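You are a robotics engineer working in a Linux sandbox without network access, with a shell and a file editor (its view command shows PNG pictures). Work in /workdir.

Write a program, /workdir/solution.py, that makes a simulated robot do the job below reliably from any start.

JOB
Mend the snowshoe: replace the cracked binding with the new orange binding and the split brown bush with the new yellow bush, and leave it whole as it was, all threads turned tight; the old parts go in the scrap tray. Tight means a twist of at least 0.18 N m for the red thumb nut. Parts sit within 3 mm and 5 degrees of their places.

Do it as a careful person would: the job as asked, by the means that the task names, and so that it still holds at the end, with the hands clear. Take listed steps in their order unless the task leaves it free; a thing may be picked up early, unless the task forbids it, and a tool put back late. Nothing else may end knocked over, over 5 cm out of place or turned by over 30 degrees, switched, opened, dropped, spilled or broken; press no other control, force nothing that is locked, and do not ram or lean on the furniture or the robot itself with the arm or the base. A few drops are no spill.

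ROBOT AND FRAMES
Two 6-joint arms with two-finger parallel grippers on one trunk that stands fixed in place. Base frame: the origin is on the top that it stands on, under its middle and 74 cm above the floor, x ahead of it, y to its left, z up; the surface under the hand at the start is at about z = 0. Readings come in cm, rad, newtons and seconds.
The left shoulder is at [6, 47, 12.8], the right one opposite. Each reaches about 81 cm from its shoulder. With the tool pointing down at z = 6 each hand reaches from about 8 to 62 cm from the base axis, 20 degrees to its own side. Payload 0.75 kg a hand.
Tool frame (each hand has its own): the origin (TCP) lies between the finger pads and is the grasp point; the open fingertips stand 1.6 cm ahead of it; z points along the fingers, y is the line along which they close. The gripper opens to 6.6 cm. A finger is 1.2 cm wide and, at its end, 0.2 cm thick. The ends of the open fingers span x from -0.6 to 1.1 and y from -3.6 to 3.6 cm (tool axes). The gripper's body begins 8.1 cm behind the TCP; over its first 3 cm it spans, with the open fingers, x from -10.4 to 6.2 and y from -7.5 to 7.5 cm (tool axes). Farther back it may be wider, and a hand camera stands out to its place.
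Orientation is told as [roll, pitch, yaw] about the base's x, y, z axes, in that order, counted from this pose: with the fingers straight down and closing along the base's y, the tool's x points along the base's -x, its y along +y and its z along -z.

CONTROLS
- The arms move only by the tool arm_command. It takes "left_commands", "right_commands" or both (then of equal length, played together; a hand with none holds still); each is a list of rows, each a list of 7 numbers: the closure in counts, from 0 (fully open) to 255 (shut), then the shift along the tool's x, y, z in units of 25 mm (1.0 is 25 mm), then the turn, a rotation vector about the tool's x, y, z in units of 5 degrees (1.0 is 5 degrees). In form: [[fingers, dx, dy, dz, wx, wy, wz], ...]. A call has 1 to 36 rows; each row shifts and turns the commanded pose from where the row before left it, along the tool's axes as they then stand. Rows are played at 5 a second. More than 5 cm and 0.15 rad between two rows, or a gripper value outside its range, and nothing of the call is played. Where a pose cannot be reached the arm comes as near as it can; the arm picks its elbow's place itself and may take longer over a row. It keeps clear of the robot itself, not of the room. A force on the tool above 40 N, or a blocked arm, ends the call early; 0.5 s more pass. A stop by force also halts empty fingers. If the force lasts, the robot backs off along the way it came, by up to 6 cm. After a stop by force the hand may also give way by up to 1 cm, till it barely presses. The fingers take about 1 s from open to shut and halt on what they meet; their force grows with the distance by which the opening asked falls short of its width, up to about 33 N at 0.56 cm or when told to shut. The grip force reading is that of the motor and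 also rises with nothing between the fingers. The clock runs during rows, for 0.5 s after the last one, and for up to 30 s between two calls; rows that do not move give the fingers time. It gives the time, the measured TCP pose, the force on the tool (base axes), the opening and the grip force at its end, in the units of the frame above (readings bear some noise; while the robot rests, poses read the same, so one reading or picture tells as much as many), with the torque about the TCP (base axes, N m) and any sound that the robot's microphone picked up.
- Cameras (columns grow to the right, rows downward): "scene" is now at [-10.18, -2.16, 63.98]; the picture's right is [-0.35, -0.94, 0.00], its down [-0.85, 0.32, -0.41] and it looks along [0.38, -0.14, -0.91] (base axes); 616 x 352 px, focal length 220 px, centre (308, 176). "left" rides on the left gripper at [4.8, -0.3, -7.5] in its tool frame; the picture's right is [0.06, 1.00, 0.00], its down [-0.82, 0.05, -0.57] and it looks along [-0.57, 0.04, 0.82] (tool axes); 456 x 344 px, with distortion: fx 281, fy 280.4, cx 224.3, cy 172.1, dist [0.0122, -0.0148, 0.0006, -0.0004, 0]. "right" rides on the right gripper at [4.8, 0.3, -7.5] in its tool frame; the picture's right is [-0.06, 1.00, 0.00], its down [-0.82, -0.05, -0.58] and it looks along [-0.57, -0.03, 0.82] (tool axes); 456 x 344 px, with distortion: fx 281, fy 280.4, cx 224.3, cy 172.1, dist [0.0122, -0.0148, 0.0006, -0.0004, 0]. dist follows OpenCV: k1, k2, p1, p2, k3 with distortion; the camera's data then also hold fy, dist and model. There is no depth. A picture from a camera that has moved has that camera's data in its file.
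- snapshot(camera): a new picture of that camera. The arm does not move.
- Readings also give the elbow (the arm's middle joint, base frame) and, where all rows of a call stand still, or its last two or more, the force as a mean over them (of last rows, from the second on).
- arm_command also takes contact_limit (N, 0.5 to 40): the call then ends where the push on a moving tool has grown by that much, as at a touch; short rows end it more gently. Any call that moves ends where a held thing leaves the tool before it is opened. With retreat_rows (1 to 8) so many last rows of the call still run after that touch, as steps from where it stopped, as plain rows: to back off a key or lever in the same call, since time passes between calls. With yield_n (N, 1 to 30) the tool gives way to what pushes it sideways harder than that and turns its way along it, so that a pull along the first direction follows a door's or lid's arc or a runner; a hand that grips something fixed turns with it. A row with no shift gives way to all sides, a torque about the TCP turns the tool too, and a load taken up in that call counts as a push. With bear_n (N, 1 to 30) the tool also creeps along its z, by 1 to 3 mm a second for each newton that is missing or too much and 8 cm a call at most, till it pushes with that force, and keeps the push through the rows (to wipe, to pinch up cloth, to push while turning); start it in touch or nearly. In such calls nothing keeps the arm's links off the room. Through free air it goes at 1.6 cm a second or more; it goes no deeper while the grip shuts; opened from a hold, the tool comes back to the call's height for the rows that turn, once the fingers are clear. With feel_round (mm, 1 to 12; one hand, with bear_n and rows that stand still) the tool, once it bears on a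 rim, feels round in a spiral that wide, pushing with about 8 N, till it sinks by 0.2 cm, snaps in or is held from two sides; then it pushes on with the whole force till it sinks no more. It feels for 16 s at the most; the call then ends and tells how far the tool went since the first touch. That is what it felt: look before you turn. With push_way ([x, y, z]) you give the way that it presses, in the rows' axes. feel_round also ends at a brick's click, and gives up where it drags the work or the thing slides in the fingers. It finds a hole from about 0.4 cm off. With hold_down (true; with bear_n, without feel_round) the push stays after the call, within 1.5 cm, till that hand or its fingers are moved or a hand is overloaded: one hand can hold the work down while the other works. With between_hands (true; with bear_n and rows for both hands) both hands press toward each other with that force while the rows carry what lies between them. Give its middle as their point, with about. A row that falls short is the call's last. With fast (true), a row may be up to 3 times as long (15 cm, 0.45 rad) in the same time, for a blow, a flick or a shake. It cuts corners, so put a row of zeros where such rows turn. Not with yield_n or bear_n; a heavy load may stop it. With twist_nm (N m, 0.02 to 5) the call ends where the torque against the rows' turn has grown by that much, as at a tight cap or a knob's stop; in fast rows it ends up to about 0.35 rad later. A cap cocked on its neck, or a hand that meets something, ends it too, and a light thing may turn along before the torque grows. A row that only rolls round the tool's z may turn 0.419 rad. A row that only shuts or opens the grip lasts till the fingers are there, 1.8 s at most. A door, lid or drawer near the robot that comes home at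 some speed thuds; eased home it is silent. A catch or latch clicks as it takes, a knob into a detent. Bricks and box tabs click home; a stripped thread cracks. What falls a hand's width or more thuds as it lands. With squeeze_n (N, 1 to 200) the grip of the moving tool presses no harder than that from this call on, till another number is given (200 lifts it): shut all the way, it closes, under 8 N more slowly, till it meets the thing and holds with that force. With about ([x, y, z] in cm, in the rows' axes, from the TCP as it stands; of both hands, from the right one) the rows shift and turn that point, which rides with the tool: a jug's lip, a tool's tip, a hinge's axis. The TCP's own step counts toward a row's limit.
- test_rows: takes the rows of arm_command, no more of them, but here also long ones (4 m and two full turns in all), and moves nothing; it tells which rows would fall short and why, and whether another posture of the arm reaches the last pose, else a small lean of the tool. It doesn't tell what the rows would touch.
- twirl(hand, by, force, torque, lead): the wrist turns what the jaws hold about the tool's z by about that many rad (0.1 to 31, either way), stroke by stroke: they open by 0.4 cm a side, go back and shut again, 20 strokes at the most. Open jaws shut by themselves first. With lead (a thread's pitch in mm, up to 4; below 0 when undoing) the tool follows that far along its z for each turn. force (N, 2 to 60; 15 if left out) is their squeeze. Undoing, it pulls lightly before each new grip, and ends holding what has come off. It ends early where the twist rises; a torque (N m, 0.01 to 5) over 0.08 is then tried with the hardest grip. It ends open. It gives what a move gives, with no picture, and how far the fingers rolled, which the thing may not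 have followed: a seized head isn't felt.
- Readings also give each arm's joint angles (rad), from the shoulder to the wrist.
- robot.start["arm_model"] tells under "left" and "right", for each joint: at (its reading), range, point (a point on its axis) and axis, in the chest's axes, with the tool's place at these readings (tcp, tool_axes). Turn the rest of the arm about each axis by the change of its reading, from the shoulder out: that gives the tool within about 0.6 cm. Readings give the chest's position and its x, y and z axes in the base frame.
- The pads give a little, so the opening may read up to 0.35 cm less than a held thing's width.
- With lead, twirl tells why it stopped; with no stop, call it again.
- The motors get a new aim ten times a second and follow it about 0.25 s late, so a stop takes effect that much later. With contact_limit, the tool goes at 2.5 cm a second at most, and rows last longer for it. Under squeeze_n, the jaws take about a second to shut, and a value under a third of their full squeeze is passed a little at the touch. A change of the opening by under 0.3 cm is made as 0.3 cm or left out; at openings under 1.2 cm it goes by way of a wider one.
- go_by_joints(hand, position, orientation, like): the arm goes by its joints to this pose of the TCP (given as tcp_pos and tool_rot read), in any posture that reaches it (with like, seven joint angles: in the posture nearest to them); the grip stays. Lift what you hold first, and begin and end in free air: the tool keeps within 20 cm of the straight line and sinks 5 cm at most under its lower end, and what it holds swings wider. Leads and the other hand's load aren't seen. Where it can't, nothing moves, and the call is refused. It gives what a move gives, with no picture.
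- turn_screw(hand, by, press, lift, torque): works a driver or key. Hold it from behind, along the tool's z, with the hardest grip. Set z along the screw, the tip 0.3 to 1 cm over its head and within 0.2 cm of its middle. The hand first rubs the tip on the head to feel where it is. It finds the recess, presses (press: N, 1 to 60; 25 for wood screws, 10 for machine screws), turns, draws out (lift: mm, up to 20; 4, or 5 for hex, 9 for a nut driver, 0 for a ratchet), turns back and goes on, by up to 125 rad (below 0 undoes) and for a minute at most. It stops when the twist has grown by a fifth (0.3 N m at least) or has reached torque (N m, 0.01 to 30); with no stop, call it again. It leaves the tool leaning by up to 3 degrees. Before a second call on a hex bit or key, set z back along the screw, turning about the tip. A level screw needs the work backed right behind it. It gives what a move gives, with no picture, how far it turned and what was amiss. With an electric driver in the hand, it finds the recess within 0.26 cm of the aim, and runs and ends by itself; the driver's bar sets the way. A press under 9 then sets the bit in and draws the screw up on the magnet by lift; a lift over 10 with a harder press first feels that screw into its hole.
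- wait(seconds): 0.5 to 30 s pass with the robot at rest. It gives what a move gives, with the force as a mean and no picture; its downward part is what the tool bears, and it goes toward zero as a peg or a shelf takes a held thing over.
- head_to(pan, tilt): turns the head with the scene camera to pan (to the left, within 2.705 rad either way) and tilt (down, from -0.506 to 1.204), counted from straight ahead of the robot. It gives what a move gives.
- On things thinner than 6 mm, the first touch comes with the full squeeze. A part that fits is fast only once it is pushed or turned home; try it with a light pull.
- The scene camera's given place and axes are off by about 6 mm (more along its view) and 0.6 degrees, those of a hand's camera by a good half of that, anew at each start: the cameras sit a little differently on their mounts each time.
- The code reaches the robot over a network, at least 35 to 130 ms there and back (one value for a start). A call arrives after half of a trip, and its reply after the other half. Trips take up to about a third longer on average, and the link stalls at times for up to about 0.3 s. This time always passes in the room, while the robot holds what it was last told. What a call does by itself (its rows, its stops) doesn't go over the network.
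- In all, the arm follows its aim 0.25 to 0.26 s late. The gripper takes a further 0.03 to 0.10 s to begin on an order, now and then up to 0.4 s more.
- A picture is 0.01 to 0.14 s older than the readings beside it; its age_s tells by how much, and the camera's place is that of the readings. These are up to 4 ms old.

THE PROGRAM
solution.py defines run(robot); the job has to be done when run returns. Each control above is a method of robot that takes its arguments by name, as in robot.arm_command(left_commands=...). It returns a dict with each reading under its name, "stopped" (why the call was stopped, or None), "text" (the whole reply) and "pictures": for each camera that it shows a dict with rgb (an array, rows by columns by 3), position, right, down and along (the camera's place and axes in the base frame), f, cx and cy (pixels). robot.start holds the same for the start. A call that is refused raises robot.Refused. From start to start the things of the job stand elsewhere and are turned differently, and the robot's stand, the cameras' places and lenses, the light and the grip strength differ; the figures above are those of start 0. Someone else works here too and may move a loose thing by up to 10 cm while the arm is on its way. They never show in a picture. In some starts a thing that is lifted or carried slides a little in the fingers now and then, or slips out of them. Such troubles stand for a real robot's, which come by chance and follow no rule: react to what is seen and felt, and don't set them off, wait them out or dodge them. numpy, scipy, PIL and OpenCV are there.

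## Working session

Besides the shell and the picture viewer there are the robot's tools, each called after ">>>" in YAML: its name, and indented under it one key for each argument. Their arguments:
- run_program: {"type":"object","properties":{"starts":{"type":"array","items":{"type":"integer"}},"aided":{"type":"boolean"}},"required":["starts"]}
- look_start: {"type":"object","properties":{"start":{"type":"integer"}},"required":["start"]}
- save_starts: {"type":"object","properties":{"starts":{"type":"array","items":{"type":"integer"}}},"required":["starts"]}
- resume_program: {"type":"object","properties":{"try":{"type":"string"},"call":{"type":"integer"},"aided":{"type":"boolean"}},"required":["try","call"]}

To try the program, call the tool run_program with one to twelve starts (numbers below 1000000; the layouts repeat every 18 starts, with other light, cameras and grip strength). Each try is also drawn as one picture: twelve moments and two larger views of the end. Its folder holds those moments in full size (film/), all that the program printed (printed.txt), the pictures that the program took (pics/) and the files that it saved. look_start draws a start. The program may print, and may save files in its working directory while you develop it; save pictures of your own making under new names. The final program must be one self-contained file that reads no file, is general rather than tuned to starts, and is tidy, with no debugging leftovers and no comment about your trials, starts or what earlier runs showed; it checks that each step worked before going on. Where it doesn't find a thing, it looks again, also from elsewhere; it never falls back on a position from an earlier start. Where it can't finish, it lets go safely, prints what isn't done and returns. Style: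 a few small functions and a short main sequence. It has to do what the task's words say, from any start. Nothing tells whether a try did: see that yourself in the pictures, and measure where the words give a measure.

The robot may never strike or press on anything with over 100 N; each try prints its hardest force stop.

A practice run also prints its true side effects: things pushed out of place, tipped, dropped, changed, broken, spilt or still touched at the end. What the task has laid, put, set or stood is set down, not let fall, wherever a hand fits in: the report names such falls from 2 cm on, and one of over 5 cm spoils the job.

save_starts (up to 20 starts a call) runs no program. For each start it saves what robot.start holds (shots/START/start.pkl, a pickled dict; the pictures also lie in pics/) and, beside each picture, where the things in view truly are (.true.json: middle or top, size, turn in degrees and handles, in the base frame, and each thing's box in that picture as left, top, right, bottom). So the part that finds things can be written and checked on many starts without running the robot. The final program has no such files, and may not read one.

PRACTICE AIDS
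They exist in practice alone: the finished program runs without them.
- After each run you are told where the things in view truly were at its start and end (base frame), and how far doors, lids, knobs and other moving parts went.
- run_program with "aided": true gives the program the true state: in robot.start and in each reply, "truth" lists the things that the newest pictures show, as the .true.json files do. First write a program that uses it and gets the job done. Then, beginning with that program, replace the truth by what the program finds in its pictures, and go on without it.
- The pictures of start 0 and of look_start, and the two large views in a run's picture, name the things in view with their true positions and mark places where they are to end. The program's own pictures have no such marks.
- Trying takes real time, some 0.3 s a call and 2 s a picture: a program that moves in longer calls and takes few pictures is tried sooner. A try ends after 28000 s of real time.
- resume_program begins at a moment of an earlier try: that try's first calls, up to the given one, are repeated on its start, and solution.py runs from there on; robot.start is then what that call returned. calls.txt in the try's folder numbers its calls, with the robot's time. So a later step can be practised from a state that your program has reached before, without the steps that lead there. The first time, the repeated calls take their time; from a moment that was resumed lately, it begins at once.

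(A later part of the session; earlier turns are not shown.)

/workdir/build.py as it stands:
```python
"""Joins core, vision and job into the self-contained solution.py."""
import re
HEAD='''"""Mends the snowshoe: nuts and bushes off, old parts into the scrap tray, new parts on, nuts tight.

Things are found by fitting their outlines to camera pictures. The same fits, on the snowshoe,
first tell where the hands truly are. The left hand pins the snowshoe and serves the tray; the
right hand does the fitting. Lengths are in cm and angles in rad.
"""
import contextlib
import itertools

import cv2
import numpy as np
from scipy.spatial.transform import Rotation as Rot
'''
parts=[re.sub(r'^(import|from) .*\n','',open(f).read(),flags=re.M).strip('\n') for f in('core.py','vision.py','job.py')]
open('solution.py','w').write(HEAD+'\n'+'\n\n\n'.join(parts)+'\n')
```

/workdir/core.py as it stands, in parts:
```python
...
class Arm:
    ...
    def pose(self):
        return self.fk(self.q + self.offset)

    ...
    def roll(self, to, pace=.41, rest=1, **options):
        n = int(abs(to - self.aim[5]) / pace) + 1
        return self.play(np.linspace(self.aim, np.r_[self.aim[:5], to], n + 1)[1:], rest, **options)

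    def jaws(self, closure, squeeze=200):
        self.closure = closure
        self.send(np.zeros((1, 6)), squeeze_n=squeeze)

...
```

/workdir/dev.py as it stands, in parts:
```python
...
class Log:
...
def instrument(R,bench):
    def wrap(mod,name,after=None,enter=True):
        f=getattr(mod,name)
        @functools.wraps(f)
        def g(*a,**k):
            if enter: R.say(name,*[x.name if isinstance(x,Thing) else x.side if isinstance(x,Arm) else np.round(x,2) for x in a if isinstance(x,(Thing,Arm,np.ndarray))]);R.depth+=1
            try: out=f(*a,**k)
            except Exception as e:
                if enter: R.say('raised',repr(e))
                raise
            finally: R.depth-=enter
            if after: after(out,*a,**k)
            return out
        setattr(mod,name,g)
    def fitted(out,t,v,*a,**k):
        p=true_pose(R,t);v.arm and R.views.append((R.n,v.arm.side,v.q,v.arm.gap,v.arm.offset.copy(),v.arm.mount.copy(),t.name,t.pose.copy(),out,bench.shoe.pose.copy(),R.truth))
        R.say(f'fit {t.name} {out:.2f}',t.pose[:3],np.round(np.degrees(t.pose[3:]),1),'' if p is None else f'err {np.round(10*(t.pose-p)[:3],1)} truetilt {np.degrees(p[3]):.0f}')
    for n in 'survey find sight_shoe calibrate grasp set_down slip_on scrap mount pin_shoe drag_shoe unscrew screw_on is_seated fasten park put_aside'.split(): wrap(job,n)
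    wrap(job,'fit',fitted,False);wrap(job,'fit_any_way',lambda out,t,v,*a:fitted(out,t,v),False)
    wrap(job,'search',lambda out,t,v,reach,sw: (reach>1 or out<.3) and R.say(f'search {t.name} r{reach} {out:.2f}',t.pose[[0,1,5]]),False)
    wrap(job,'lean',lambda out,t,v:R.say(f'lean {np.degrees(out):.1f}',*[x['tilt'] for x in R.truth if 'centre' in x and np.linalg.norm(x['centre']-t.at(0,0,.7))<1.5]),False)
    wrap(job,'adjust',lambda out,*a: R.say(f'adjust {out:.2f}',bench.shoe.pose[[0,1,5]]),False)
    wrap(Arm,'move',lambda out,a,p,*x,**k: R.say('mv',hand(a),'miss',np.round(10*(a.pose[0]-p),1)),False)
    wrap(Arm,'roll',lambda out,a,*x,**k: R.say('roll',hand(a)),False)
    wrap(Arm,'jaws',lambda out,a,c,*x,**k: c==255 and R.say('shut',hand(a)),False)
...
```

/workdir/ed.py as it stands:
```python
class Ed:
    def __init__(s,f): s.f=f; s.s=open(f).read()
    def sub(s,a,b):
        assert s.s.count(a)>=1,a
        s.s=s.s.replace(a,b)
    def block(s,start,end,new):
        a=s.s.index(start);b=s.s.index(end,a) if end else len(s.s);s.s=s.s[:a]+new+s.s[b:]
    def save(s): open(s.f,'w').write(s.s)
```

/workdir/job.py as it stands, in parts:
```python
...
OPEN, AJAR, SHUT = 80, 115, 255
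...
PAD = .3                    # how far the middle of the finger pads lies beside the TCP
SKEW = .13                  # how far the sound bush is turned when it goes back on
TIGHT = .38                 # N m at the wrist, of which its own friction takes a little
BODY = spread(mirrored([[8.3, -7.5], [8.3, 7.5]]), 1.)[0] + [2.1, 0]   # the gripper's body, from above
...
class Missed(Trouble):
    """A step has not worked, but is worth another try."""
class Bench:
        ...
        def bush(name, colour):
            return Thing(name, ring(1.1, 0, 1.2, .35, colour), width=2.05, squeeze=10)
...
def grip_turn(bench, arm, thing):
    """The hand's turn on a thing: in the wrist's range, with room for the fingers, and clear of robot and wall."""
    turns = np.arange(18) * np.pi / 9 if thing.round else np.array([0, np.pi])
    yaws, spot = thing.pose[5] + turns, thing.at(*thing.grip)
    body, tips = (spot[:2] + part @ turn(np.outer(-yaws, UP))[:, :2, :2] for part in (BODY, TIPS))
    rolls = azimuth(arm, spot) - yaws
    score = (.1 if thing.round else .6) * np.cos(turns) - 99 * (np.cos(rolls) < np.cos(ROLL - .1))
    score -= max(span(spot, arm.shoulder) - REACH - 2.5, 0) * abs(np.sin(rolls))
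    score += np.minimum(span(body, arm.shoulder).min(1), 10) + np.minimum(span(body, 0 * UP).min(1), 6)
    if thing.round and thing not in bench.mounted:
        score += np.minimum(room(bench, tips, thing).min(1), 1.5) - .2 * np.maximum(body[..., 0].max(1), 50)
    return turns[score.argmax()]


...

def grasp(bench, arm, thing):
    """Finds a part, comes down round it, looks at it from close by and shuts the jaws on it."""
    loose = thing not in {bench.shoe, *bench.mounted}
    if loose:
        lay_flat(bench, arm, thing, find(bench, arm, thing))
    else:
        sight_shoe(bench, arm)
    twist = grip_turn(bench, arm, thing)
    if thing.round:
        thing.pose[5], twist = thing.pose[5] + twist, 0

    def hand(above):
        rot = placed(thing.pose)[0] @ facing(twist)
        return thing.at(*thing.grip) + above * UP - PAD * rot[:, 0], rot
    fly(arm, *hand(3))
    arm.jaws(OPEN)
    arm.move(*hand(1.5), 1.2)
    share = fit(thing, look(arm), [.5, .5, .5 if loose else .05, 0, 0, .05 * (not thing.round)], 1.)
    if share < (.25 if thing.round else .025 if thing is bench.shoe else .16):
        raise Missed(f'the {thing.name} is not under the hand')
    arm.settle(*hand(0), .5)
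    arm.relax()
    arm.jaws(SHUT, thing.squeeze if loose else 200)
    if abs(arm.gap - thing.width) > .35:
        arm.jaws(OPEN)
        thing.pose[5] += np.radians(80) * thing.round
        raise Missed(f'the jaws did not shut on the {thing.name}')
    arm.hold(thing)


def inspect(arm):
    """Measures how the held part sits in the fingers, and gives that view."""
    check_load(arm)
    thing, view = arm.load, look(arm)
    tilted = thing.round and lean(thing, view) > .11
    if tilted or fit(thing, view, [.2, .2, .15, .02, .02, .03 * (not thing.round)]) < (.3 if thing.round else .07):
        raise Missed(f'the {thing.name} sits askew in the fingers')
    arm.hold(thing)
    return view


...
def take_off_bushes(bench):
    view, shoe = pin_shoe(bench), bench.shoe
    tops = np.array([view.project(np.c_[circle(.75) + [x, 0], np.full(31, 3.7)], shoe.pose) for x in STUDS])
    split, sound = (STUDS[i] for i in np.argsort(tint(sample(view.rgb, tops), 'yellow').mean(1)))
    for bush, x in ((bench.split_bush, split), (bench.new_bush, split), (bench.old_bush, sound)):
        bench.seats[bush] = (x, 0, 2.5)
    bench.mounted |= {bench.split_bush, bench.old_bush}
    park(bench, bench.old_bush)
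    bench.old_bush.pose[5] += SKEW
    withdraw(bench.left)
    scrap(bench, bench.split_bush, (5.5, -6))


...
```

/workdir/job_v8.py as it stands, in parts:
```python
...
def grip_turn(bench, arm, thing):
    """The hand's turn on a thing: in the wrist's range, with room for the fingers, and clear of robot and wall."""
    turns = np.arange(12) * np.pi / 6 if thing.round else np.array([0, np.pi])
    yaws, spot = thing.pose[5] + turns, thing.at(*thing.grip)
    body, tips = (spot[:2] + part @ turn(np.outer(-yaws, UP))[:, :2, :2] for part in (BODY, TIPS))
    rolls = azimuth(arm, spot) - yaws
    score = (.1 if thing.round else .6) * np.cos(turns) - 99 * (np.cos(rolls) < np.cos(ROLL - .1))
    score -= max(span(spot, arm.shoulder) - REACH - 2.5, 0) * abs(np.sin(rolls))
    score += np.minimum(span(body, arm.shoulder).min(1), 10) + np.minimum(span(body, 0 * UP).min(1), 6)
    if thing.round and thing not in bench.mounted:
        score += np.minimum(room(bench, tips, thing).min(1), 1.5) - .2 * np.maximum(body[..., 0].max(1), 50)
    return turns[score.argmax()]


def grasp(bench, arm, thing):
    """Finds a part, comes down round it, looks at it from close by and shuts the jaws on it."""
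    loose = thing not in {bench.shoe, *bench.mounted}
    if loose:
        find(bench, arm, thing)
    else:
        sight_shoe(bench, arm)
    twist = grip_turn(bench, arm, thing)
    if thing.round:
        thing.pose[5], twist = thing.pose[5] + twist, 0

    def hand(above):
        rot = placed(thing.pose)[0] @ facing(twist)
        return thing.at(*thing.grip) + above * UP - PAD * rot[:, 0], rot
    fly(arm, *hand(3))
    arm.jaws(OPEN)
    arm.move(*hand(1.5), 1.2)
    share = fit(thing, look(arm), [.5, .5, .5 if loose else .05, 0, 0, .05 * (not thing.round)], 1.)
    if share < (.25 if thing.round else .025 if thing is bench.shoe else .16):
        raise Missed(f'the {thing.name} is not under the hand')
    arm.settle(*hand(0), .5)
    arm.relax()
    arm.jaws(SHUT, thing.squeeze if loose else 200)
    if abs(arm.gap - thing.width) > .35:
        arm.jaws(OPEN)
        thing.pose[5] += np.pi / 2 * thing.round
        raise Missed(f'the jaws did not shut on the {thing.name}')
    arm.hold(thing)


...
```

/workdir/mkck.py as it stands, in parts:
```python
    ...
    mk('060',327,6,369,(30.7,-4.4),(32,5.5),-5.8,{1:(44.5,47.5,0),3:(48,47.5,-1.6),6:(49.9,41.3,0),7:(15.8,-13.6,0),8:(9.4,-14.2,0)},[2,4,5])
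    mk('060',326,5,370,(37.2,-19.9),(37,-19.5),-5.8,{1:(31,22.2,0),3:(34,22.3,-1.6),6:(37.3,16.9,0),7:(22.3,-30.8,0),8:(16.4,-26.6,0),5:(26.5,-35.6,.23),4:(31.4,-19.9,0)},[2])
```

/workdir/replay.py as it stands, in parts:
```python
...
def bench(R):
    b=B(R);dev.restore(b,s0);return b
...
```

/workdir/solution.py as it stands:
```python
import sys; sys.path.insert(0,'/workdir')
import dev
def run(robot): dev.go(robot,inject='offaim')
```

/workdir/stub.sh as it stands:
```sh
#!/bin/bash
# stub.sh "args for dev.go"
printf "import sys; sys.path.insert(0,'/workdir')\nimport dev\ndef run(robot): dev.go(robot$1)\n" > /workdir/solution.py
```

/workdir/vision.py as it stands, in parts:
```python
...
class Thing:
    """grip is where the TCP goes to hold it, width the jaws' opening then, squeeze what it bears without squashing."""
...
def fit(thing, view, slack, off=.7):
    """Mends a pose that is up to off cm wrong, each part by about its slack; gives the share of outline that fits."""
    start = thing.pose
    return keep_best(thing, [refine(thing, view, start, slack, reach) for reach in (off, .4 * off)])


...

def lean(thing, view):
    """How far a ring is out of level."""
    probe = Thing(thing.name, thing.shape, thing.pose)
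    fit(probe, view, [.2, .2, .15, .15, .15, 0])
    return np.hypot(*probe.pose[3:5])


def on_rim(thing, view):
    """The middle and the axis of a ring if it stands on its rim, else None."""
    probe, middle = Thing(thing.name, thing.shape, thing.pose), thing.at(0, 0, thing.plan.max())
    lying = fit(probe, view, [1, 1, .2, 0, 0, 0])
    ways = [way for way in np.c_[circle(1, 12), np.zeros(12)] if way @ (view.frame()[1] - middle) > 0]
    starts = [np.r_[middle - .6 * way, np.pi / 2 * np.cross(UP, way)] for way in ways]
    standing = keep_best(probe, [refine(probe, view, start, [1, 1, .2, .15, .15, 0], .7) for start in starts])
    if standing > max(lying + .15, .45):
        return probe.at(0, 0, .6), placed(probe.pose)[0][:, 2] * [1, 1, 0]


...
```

```bash
cd /workdir && python3 - <<'E'
from ed import Ed
v=Ed('vision.py')
v.block('def lean(','def on_rim(','''def fit_held(thing, view):
    """Fits a thing in the shade of the fingers; tells whether it sits squarely there."""
    if not thing.round:
        return fit(thing, view, [.2, .2, .15, .02, .02, .03]) >= .07
    shape = [(part, colour.replace('yellow', 'shaded yellow')) for part, colour in thing.shape]
    probe = Thing(thing.name, shape, thing.pose)
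    share = fit(probe, view, [.2, .2, .15, .15, .15, 0])
    thing.pose[:3] = probe.pose[:3]
    return share > .35 and np.hypot(*probe.pose[3:5]) < .11


''')
v.save()
j=Ed('job.py')
j.sub('SKEW = .13                  # how far the sound bush is turned when it goes back on\n',"FLATS = 1.99                # the jaws shut closer than this on the flats of a bush\n")
j.sub('    bench.old_bush.pose[5] += SKEW\n','')
j.sub('np.arange(18) * np.pi / 9 if','np.arange(12) * np.pi / 6 if')
j.sub('thing.pose[5] += np.radians(80) * thing.round','thing.pose[5] += np.pi / 2 * thing.round')
j.block("    tilted = thing.round","        raise Missed(f'the {thing.name} sits askew","    if not fit_held(thing, view):\n")
j.sub('''def grasp(bench, arm, thing):''','''def find_flats(arm, bush):
    """A bush is steadiest when taken by its flats: the jaws shut anew at other turns till they are on them."""
    for twist in np.radians([22, -11, -22]):
        if arm.gap > FLATS:
            arm.jaws(AJAR)
            arm.roll(arm.aim[5] - twist)
            arm.jaws(SHUT, bush.squeeze)
            bush.pose[5] += twist


def grasp(bench, arm, thing):''')
j.sub('''    if abs(arm.gap - thing.width) > .35:
        arm.jaws(OPEN)
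''','''    if loose and thing in (bench.new_bush, bench.old_bush) and arm.gap < thing.width + .35:
        find_flats(arm, thing)
    if abs(arm.gap - thing.width) > .35:
        thing.grip[2] += .1 * (arm.gap > thing.width)
        arm.jaws(OPEN)
''')
j.save()
d=Ed('dev.py')
d.block("    wrap(job,'lean'","    wrap(job,'adjust'","    wrap(job,'fit_held',lambda out,t,v:fitted(float(out),t,v),False)\n")
d.save()
E
sed -i 's/(26.5,-35.6,.23)/(26.5,-35.6,0)/' mkck.py; python3 mkck.py
printf "import sys; sys.path.insert(0,'/workdir')\nimport dev,x1\ndef prep(b,R):\n    for a in b.arms: a.aim=a.q+a.lead(a.q,0)\ndef run(robot): dev.go(robot,first=5,last=6,source='060_start326',prepare=prep)\n" > solution.py
```

```text
frame shift [0.44 0.18]
frame shift [-0.71 -0.25]
```

>>> resume_program:
  try: "060_start326"
  call: 370
  aided: true

```text
start 326: the program ran to its end; ended at 781 s after 76 calls; force stops 0; side effects: snowshoe is still touched; picture: runs/076_start326/film.png
truly, at the start (base frame, cm): orange binding middle [26.5, -58.2, 2.7], turned -52.0 degrees; new yellow bush middle [22.4, -24.6, 0.6], turned -171.0 degrees; red thumb nut middle [42.8, -19.5, 4.4], turned -90.0 degrees; red thumb nut middle [31.2, -19.5, 4.4], turned -90.0 degrees; cracked binding middle [37.0, -16.0, 4.7], turned -90.0 degrees; split brown bush middle [31.2, -19.5, 3.1], turned -90.0 degrees; scrap tray top [31.0, 22.2, 0.4], turned -83.0 degrees; scrap tray middle [31.0, 22.2, 1.8], turned -83.0 degrees; blue snowshoe middle [37.0, -14.9, 2.5], turned -90.0 degrees
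truly, at the end (base frame, cm): orange binding middle [37.3, -16.5, 4.7], turned -90.0 degrees; yellow bush middle [43.0, -20.0, 3.1], turned -111.0 degrees; new yellow bush middle [31.3, -20.0, 3.1], turned -20.0 degrees; red thumb nut middle [16.4, -26.6, 0.8], turned -180.0 degrees; red thumb nut middle [22.3, -30.8, 0.8], turned -177.0 degrees; cracked binding middle [31.1, 22.3, 3.1], turned -174.0 degrees; split brown bush middle [37.3, 16.9, 1.0], turned -173.0 degrees; scrap tray top [31.0, 22.2, 0.4], turned -83.0 degrees; blue snowshoe middle [37.2, -15.3, 2.5], turned -90.0 degrees; scrap tray middle [31.0, 22.2, 1.8], turned -83.0 degrees; snowshoe leaflet middle [63.5, -15.1, 13.3], turned -95.0 degrees
Trying again: the new bush stood on its rim.
done 446 781.0 5@370
```

```bash
cd /workdir && python3 build.py && cp solution.py solution_077.py && ./stub.sh ""
```

```text
(no output)
```

>>> run_program:
  starts: [340,341,342,343,344,345,346,347,348,349,350,351]
  aided: true

```text
start 340: the program ran to its end; ended at 1150 s after 653 calls; force stops 0; side effects: none; picture: runs/077_start340/film.png
truly, at the start (base frame, cm): orange binding middle [34.2, -46.2, 2.7], turned 66.0 degrees; new yellow bush middle [19.2, -35.4, 0.6], turned 154.0 degrees; red thumb nut middle [42.8, -14.5, 4.4], turned -90.0 degrees; red thumb nut middle [31.2, -14.5, 4.4], turned -90.0 degrees; cracked binding middle [37.0, -11.0, 4.7], turned -90.0 degrees; split brown bush middle [31.2, -14.5, 3.1], turned -90.0 degrees; scrap tray top [24.5, 26.0, 0.4], turned -89.0 degrees; blue snowshoe middle [37.0, -9.9, 2.5], turned -90.0 degrees; scrap tray middle [24.5, 26.0, 1.8], turned -89.0 degrees; snowshoe leaflet middle [65.9, -7.6,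 13.3], turned -87.0 degrees
truly, at the end (base frame, cm): orange binding middle [37.8, -11.5, 4.7], turned -88.0 degrees; red thumb nut middle [43.8, -14.8, 4.4], turned 167.0 degrees; red thumb nut middle [32.2, -15.2, 4.4], turned 165.0 degrees; cracked binding middle [24.7, 25.8, 3.1], turned -179.0 degrees; split brown bush middle [30.3, 20.0, 1.0], turned -179.0 degrees; scrap tray top [24.6, 26.0, 0.4], turned -89.0 degrees; scrap tray middle [24.6, 26.0, 1.8], turned -89.0 degrees; blue snowshoe middle [37.8, -10.3, 2.5], turned -88.0 degrees
done 649 1142.4 0@0 1@39 2@208 3@272 4@313 5@346 6@412 7@645

start 341: the program ran to its end; ended at 1110 s after 637 calls; force stops 0; side effects: none; picture: runs/077_start341/film.png
truly, at the start (base frame, cm): orange binding middle [44.9, -52.5, 2.7], turned -83.0 degrees; yellow bush middle [37.8, -19.5, 3.1], turned -90.0 degrees; new yellow bush middle [10.8, -19.3, 0.6], turned -137.0 degrees; red thumb nut middle [37.8, -19.5, 4.4], turned -90.0 degrees; red thumb nut middle [26.2, -19.5, 4.4], turned -90.0 degrees; cracked binding middle [32.0, -16.0, 4.7], turned -90.0 degrees; scrap tray top [35.6, 24.4, 0.4], turned -81.0 degrees; scrap tray middle [35.6, 24.4, 1.8], turned -81.0 degrees; blue snowshoe middle [32.0, -14.9, 2.5], turned -90.0 degrees
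truly, at the end (base frame, cm): orange binding middle [32.1, -16.6, 4.7], turned -91.0 degrees; red thumb nut middle [37.8, -20.1, 4.4], turned 163.0 degrees; red thumb nut middle [26.2, -20.0, 4.4], turned 159.0 degrees; cracked binding middle [35.5, 24.4, 3.1], turned -170.0 degrees; split brown bush middle [42.1, 19.3, 1.0], turned 178.0 degrees; scrap tray top [35.6, 24.4, 0.4], turned -81.0 degrees; scrap tray middle [35.6, 24.4, 1.8], turned -81.0 degrees; blue snowshoe middle [32.0, -15.4, 2.5], turned -90.0 degrees
done 633 1102.3 0@0 1@39 2@193 3@261 4@305 5@338 6@401 7@629

start 342: the program ran to its end; ended at 1132 s after 642 calls; force stops 0; side effects: none; picture: runs/077_start342/film.png
truly, at the start (base frame, cm): orange binding middle [28.1, -45.4, 2.7], turned -144.0 degrees; yellow bush middle [42.8, -9.5, 3.1], turned -90.0 degrees; new yellow bush middle [20.3, -21.4, 0.6], turned -33.0 degrees; red thumb nut middle [42.8, -9.5, 4.4], turned -90.0 degrees; red thumb nut middle [31.2, -9.5, 4.4], turned -90.0 degrees; cracked binding middle [37.0, -6.0, 4.7], turned -90.0 degrees; split brown bush middle [31.2, -9.5, 3.1], turned -90.0 degrees; scrap tray top [46.1, 32.9, 0.4], turned -98.0 degrees; blue snowshoe middle [37.0, -4.9, 2.5], turned -90.0 degrees; snowshoe leaflet middle [63.0, -14.6, 13.3], turned -76.0 degrees; scrap tray middle [46.1, 32.9, 1.8], turned -98.0 degrees
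truly, at the end (base frame, cm): orange binding middle [37.5, -6.6, 4.7], turned -90.0 degrees; yellow bush middle [43.3, -10.0, 3.1], turned -112.0 degrees; red thumb nut middle [43.4, -10.0, 4.4], turned 147.0 degrees; red thumb nut middle [31.8, -10.1, 4.4], turned 160.0 degrees; cracked binding middle [46.6, 32.8, 3.1], turned 172.0 degrees; split brown bush middle [51.0, 26.1, 1.0], turned 172.0 degrees; scrap tray top [46.2, 32.9, 0.4], turned -98.0 degrees; scrap tray middle [46.2, 32.9, 1.8], turned -98.0 degrees
done 638 1123.8 0@0 1@39 2@202 3@265 4@307 5@340 6@402 7@634

start 343: the program ran to its end; ended at 1124 s after 625 calls; force stops 0; side effects: none; picture: runs/077_start343/film.png
truly, at the start (base frame, cm): orange binding middle [35.9, -58.0, 2.7], turned 6.0 degrees; yellow bush middle [37.8, -19.5, 3.1], turned -90.0 degrees; new yellow bush middle [46.2, -18.1, 0.6], turned -11.0 degrees; red thumb nut middle [37.8, -19.5, 4.4], turned -90.0 degrees; red thumb nut middle [26.2, -19.5, 4.4], turned -90.0 degrees; cracked binding middle [32.0, -16.0, 4.7], turned -90.0 degrees; scrap tray top [33.6, 22.8, 0.4], turned -100.0 degrees; scrap tray middle [33.6, 22.8, 1.8], turned -100.0 degrees; blue snowshoe middle [32.0, -14.9, 2.5], turned -90.0 degrees; snowshoe leaflet middle [61.0, -19.0, 13.3], turned -94.0 degrees
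truly, at the end (base frame, cm): orange binding middle [32.6, -16.5, 4.7], turned -89.0 degrees; new yellow bush middle [26.8, -20.2, 3.1], turned 158.0 degrees; red thumb nut middle [38.5, -20.0, 4.4], turned 152.0 degrees; red thumb nut middle [26.9, -20.2, 4.4], turned 157.0 degrees; cracked binding middle [33.9, 22.8, 3.1], turned 170.0 degrees; split brown bush middle [38.1, 15.9, 1.0], turned 170.0 degrees; scrap tray top [33.6, 22.8, 0.4], turned -100.0 degrees; scrap tray middle [33.6, 22.8, 1.8], turned -100.0 degrees; blue snowshoe middle [32.6, -15.4, 2.5], turned -89.0 degrees; snowshoe leaflet middle [61.0, -19.0, 13.3], turned -94.0 degrees
done 621 1116.7 0@0 1@39 2@190 3@254 4@297 5@331 6@396 7@617

start 344: the program ran to its end; ended at 1066 s after 622 calls; force stops 0; side effects: none; picture: runs/077_start344/film.png
truly, at the start (base frame, cm): orange binding middle [26.5, -58.2, 2.7], turned -52.0 degrees; new yellow bush middle [22.4, -24.6, 0.6], turned -171.0 degrees; red thumb nut middle [42.8, -19.5, 4.4], turned -90.0 degrees; red thumb nut middle [31.2, -19.5, 4.4], turned -90.0 degrees; cracked binding middle [37.0, -16.0, 4.7], turned -90.0 degrees; split brown bush middle [31.2, -19.5, 3.1], turned -90.0 degrees; scrap tray top [31.0, 22.2, 0.4], turned -83.0 degrees; scrap tray middle [31.0, 22.2, 1.8], turned -83.0 degrees; blue snowshoe middle [37.0, -14.9, 2.5], turned -90.0 degrees
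truly, at the end (base frame, cm): orange binding middle [37.3, -16.4, 4.7], turned -90.0 degrees; yellow bush middle [43.1, -19.9, 3.1], turned -117.0 degrees; red thumb nut middle [43.2, -19.9, 4.4], turned -165.0 degrees; red thumb nut middle [31.6, -19.9, 4.4], turned 167.0 degrees; cracked binding middle [31.1, 22.1, 3.1], turned -173.0 degrees; split brown bush middle [37.3, 16.7, 1.0], turned -173.0 degrees; scrap tray top [31.0, 22.2, 0.4], turned -83.0 degrees; scrap tray middle [31.0, 22.2, 1.8], turned -83.0 degrees; blue snowshoe middle [37.4, -15.3, 2.5], turned -90.0 degrees
done 618 1058.5 0@0 1@39 2@193 3@256 4@297 5@332 6@401 7@614

start 345: the program ran to its end; ended at 1128 s after 639 calls; force stops 0; side effects: none; picture: runs/077_start345/film.png
truly, at the start (base frame, cm): orange binding middle [16.3, -28.3, 2.7], turned 68.0 degrees; yellow bush middle [37.8, 5.5, 3.1], turned -90.0 degrees; new yellow bush middle [44.9, -3.6, 0.6], turned 21.0 degrees; red thumb nut middle [37.8, 5.5, 4.4], turned -90.0 degrees; red thumb nut middle [26.2, 5.5, 4.4], turned -90.0 degrees; cracked binding middle [32.0, 9.0, 4.7], turned -90.0 degrees; scrap tray top [44.5, 47.5, 0.4], turned -92.0 degrees; blue snowshoe middle [32.0, 10.1, 2.5], turned -90.0 degrees; snowshoe leaflet middle [60.9, 3.9, 13.3], turned -92.0 degrees; scrap tray middle [44.5, 47.5, 1.8], turned -92.0 degrees
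truly, at the end (base frame, cm): orange binding middle [31.7, 8.7, 4.7], turned -90.0 degrees; yellow bush middle [37.3, 5.1, 3.1], turned -112.0 degrees; new yellow bush middle [25.8, 5.2, 3.1], turned -158.0 degrees; red thumb nut middle [37.4, 5.1, 4.4], turned 162.0 degrees; red thumb nut middle [25.8, 5.1, 4.4], turned 138.0 degrees; cracked binding middle [44.6, 47.6, 3.1], turned 178.0 degrees; split brown bush middle [49.9, 41.3, 1.0], turned 178.0 degrees; scrap tray top [44.5, 47.5, 0.4], turned -92.0 degrees; scrap tray middle [44.5, 47.5, 1.8], turned -92.0 degrees; blue snowshoe middle [31.6, 9.8, 2.5], turned -90.0 degrees
done 635 1123.5 0@0 1@39 2@212 3@261 4@285 5@320 6@382 7@611

start 346: the program ran to its end; ended at 1049 s after 605 calls; force stops 0; side effects: none; picture: runs/077_start346/film.png
truly, at the start (base frame, cm): orange binding middle [37.4, -38.3, 2.7], turned -79.0 degrees; yellow bush middle [37.8, -4.5, 3.1], turned -90.0 degrees; new yellow bush middle [15.1, -24.5, 0.6], turned 57.0 degrees; red thumb nut middle [37.8, -4.5, 4.4], turned -90.0 degrees; red thumb nut middle [26.2, -4.5, 4.4], turned -90.0 degrees; cracked binding middle [32.0, -1.0, 4.7], turned -90.0 degrees; scrap tray top [32.6, 40.2, 0.4], turned -104.0 degrees; blue snowshoe middle [32.0, 0.1, 2.5], turned -90.0 degrees; snowshoe leaflet middle [57.6, 4.2, 13.3], turned -90.0 degrees; scrap tray middle [32.6, 40.2, 1.8], turned -104.0 degrees
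truly, at the end (base frame, cm): orange binding middle [32.0, -1.7, 4.7], turned -91.0 degrees; red thumb nut middle [37.7, -5.3, 4.4], turned 151.0 degrees; red thumb nut middle [26.2, -5.1, 4.4], turned 143.0 degrees; cracked binding middle [32.8, 40.2, 3.1], turned 166.0 degrees; split brown bush middle [36.5, 32.9, 1.0], turned 166.0 degrees; scrap tray top [32.6, 40.2, 0.4], turned -104.0 degrees; scrap tray middle [32.6, 40.2, 1.8], turned -104.0 degrees
done 601 1040.2 0@0 1@39 2@192 3@241 4@266 5@300 6@372 7@597

start 347: the program ran to its end; ended at 1146 s after 671 calls; force stops 0; side effects: none; picture: runs/077_start347/film.png
truly, at the start (base frame, cm): orange binding middle [30.1, -40.8, 2.7], turned 22.0 degrees; yellow bush middle [42.8, -9.5, 3.1], turned -90.0 degrees; new yellow bush middle [20.1, -9.9, 0.6], turned -170.0 degrees; red thumb nut middle [42.8, -9.5, 4.4], turned -90.0 degrees; red thumb nut middle [31.2, -9.5, 4.4], turned -90.0 degrees; cracked binding middle [37.0, -6.0, 4.7], turned -90.0 degrees; split brown bush middle [31.2, -9.5, 3.1], turned -90.0 degrees; scrap tray top [36.1, 32.3, 0.4], turned -82.0 degrees; blue snowshoe middle [37.0, -4.9, 2.5], turned -90.0 degrees; snowshoe leaflet middle [65.7, 5.8, 13.3], turned -93.0 degrees; scrap tray middle [36.1, 32.3, 1.8], turned -82.0 degrees
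truly, at the end (base frame, cm): orange binding middle [37.6, -6.5, 4.7], turned -90.0 degrees; red thumb nut middle [43.3, -10.1, 4.4], turned 166.0 degrees; red thumb nut middle [31.7, -10.0, 4.4], turned 155.0 degrees; cracked binding middle [36.3, 32.2, 3.1], turned -173.0 degrees; split brown bush middle [42.3, 27.2, 1.0], turned -172.0 degrees; scrap tray top [36.1, 32.3, 0.4], turned -82.0 degrees; scrap tray middle [36.1, 32.3, 1.8], turned -82.0 degrees
done 667 1138.7 0@0 1@65 2@219 3@284 4@325 5@359 6@427 7@663

start 348: the program ran to its end; ended at 1087 s after 638 calls; force stops 0; side effects: none; picture: runs/077_start348/film.png
truly, at the start (base frame, cm): orange binding middle [40.2, -52.9, 2.7], turned 40.0 degrees; yellow bush middle [42.8, -19.5, 3.1], turned -90.0 degrees; new yellow bush middle [11.0, -30.5, 0.6], turned -154.0 degrees; red thumb nut middle [42.8, -19.5, 4.4], turned -90.0 degrees; red thumb nut middle [31.2, -19.5, 4.4], turned -90.0 degrees; cracked binding middle [37.0, -16.0, 4.7], turned -90.0 degrees; split brown bush middle [31.2, -19.5, 3.1], turned -90.0 degrees; scrap tray top [33.6, 22.6, 0.4], turned -94.0 degrees; scrap tray middle [33.6, 22.6, 1.8], turned -94.0 degrees; blue snowshoe middle [37.0, -14.9, 2.5], turned -90.0 degrees
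truly, at the end (base frame, cm): orange binding middle [37.7, -16.2, 4.7], turned -89.0 degrees; red thumb nut middle [43.4, -19.7, 4.4], turned 178.0 degrees; red thumb nut middle [31.8, -19.9, 4.4], turned 167.0 degrees; cracked binding middle [33.7, 22.6, 3.1], turned 176.0 degrees; split brown bush middle [38.6, 16.1, 1.0], turned 175.0 degrees; scrap tray top [33.6, 22.5, 0.4], turned -94.0 degrees; scrap tray middle [33.6, 22.5, 1.8], turned -94.0 degrees; blue snowshoe middle [37.6, -15.2, 2.5], turned -89.0 degrees
done 634 1080.4 0@0 1@39 2@190 3@255 4@297 5@332 6@402 7@630

start 349: the program ran to its end; ended at 1106 s after 645 calls; force stops 0; side effects: none; picture: runs/077_start349/film.png
truly, at the start (base frame, cm): orange binding middle [40.0, -33.0, 2.7], turned 41.0 degrees; yellow bush middle [42.8, 0.5, 3.1], turned -90.0 degrees; new yellow bush middle [14.4, -13.7, 0.6], turned -123.0 degrees; red thumb nut middle [42.8, 0.5, 4.4], turned -90.0 degrees; red thumb nut middle [31.2, 0.5, 4.4], turned -90.0 degrees; cracked binding middle [37.0, 4.0, 4.7], turned -90.0 degrees; split brown bush middle [31.2, 0.5, 3.1], turned -90.0 degrees; scrap tray top [33.2, 39.0, 0.4], turned -89.0 degrees; blue snowshoe middle [37.0, 5.1, 2.5], turned -90.0 degrees; scrap tray middle [33.2, 39.0, 1.8], turned -89.0 degrees; snowshoe leaflet middle [66.9, 2.9, 13.3], turned -94.0 degrees
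truly, at the end (base frame, cm): orange binding middle [36.5, 3.8, 4.7], turned -91.0 degrees; yellow bush middle [42.2, 0.4, 3.1], turned -95.0 degrees; new yellow bush middle [30.6, 0.4, 3.1], turned -111.0 degrees; red thumb nut middle [42.2, 0.3, 4.4], turned 174.0 degrees; red thumb nut middle [30.6, 0.4, 4.4], turned 136.0 degrees; cracked binding middle [33.4, 39.1, 3.1], turned -180.0 degrees; split brown bush middle [38.9, 32.9, 1.0], turned -180.0 degrees; scrap tray top [33.2, 39.0, 0.4], turned -89.0 degrees; scrap tray middle [33.2, 39.0, 1.8], turned -89.0 degrees
done 641 1100.7 0@0 1@39 2@211 3@259 4@284 5@317 6@388 7@616

start 350: the program ran to its end; ended at 1070 s after 618 calls; force stops 0; side effects: none; picture: runs/077_start350/film.png
truly, at the start (base frame, cm): orange binding middle [28.2, -47.7, 2.7], turned -71.0 degrees; yellow bush middle [37.8, -14.5, 3.1], turned -90.0 degrees; new yellow bush middle [13.8, -14.8, 0.6], turned 54.0 degrees; red thumb nut middle [37.8, -14.5, 4.4], turned -90.0 degrees; red thumb nut middle [26.2, -14.5, 4.4], turned -90.0 degrees; cracked binding middle [32.0, -11.0, 4.7], turned -90.0 degrees; split brown bush middle [26.2, -14.5, 3.1], turned -90.0 degrees; scrap tray top [31.8, 30.1, 0.4], turned -97.0 degrees; blue snowshoe middle [32.0, -9.9, 2.5], turned -90.0 degrees; scrap tray middle [31.8, 30.1, 1.8], turned -97.0 degrees; snowshoe leaflet middle [62.0, -6.9, 13.3], turned -86.0 degrees
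truly, at the end (base frame, cm): orange binding middle [32.0, -11.6, 4.7], turned -90.0 degrees; red thumb nut middle [37.8, -15.3, 4.4], turned 169.0 degrees; red thumb nut middle [26.2, -15.1, 4.4], turned 142.0 degrees; cracked binding middle [32.2, 30.0, 3.1], turned 173.0 degrees; split brown bush middle [36.5, 23.3, 1.0], turned 173.0 degrees; scrap tray top [31.9, 30.1, 0.4], turned -97.0 degrees; scrap tray middle [31.9, 30.1, 1.8], turned -97.0 degrees; blue snowshoe middle [32.1, -10.6, 2.5], turned -91.0 degrees
done 614 1062.3 0@0 1@39 2@193 3@257 4@298 5@331 6@396 7@610

start 351: the program ran to its end; ended at 1153 s after 626 calls; force stops 0; side effects: none; picture: runs/077_start351/film.png
truly, at the start (base frame, cm): orange binding middle [31.1, -46.6, 2.7], turned 175.0 degrees; yellow bush middle [37.8, -14.5, 3.1], turned -90.0 degrees; new yellow bush middle [17.4, -23.7, 0.6], turned -115.0 degrees; red thumb nut middle [37.8, -14.5, 4.4], turned -90.0 degrees; red thumb nut middle [26.2, -14.5, 4.4], turned -90.0 degrees; cracked binding middle [32.0, -11.0, 4.7], turned -90.0 degrees; split brown bush middle [26.2, -14.5, 3.1], turned -90.0 degrees; scrap tray top [35.1, 28.9, 0.4], turned -88.0 degrees; scrap tray middle [35.1, 28.9, 1.8], turned -88.0 degrees; blue snowshoe middle [32.0, -9.9, 2.5], turned -90.0 degrees
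truly, at the end (base frame, cm): orange binding middle [32.5, -11.4, 4.7], turned -89.0 degrees; red thumb nut middle [38.4, -14.9, 4.4], turned 161.0 degrees; red thumb nut middle [26.8, -15.1, 4.4], turned 157.0 degrees; cracked binding middle [35.1, 29.1, 3.1], turned -179.0 degrees; split brown bush middle [40.6, 22.9, 1.0], turned -179.0 degrees; scrap tray top [35.1, 28.9, 0.4], turned -88.0 degrees; scrap tray middle [35.1, 28.9, 1.8], turned -88.0 degrees; blue snowshoe middle [32.5, -10.3, 2.5], turned -89.0 degrees
done 622 1145.5 0@0 1@39 2@194 3@257 4@300 5@336 6@403 7@618
```

```bash
cd /workdir && python3 build.py && diff solution.py solution_077.py && echo SAME; wc -l solution.py; awk 'length>120' solution.py | wc -l
```

```text
SAME
1215 solution.py
0
```

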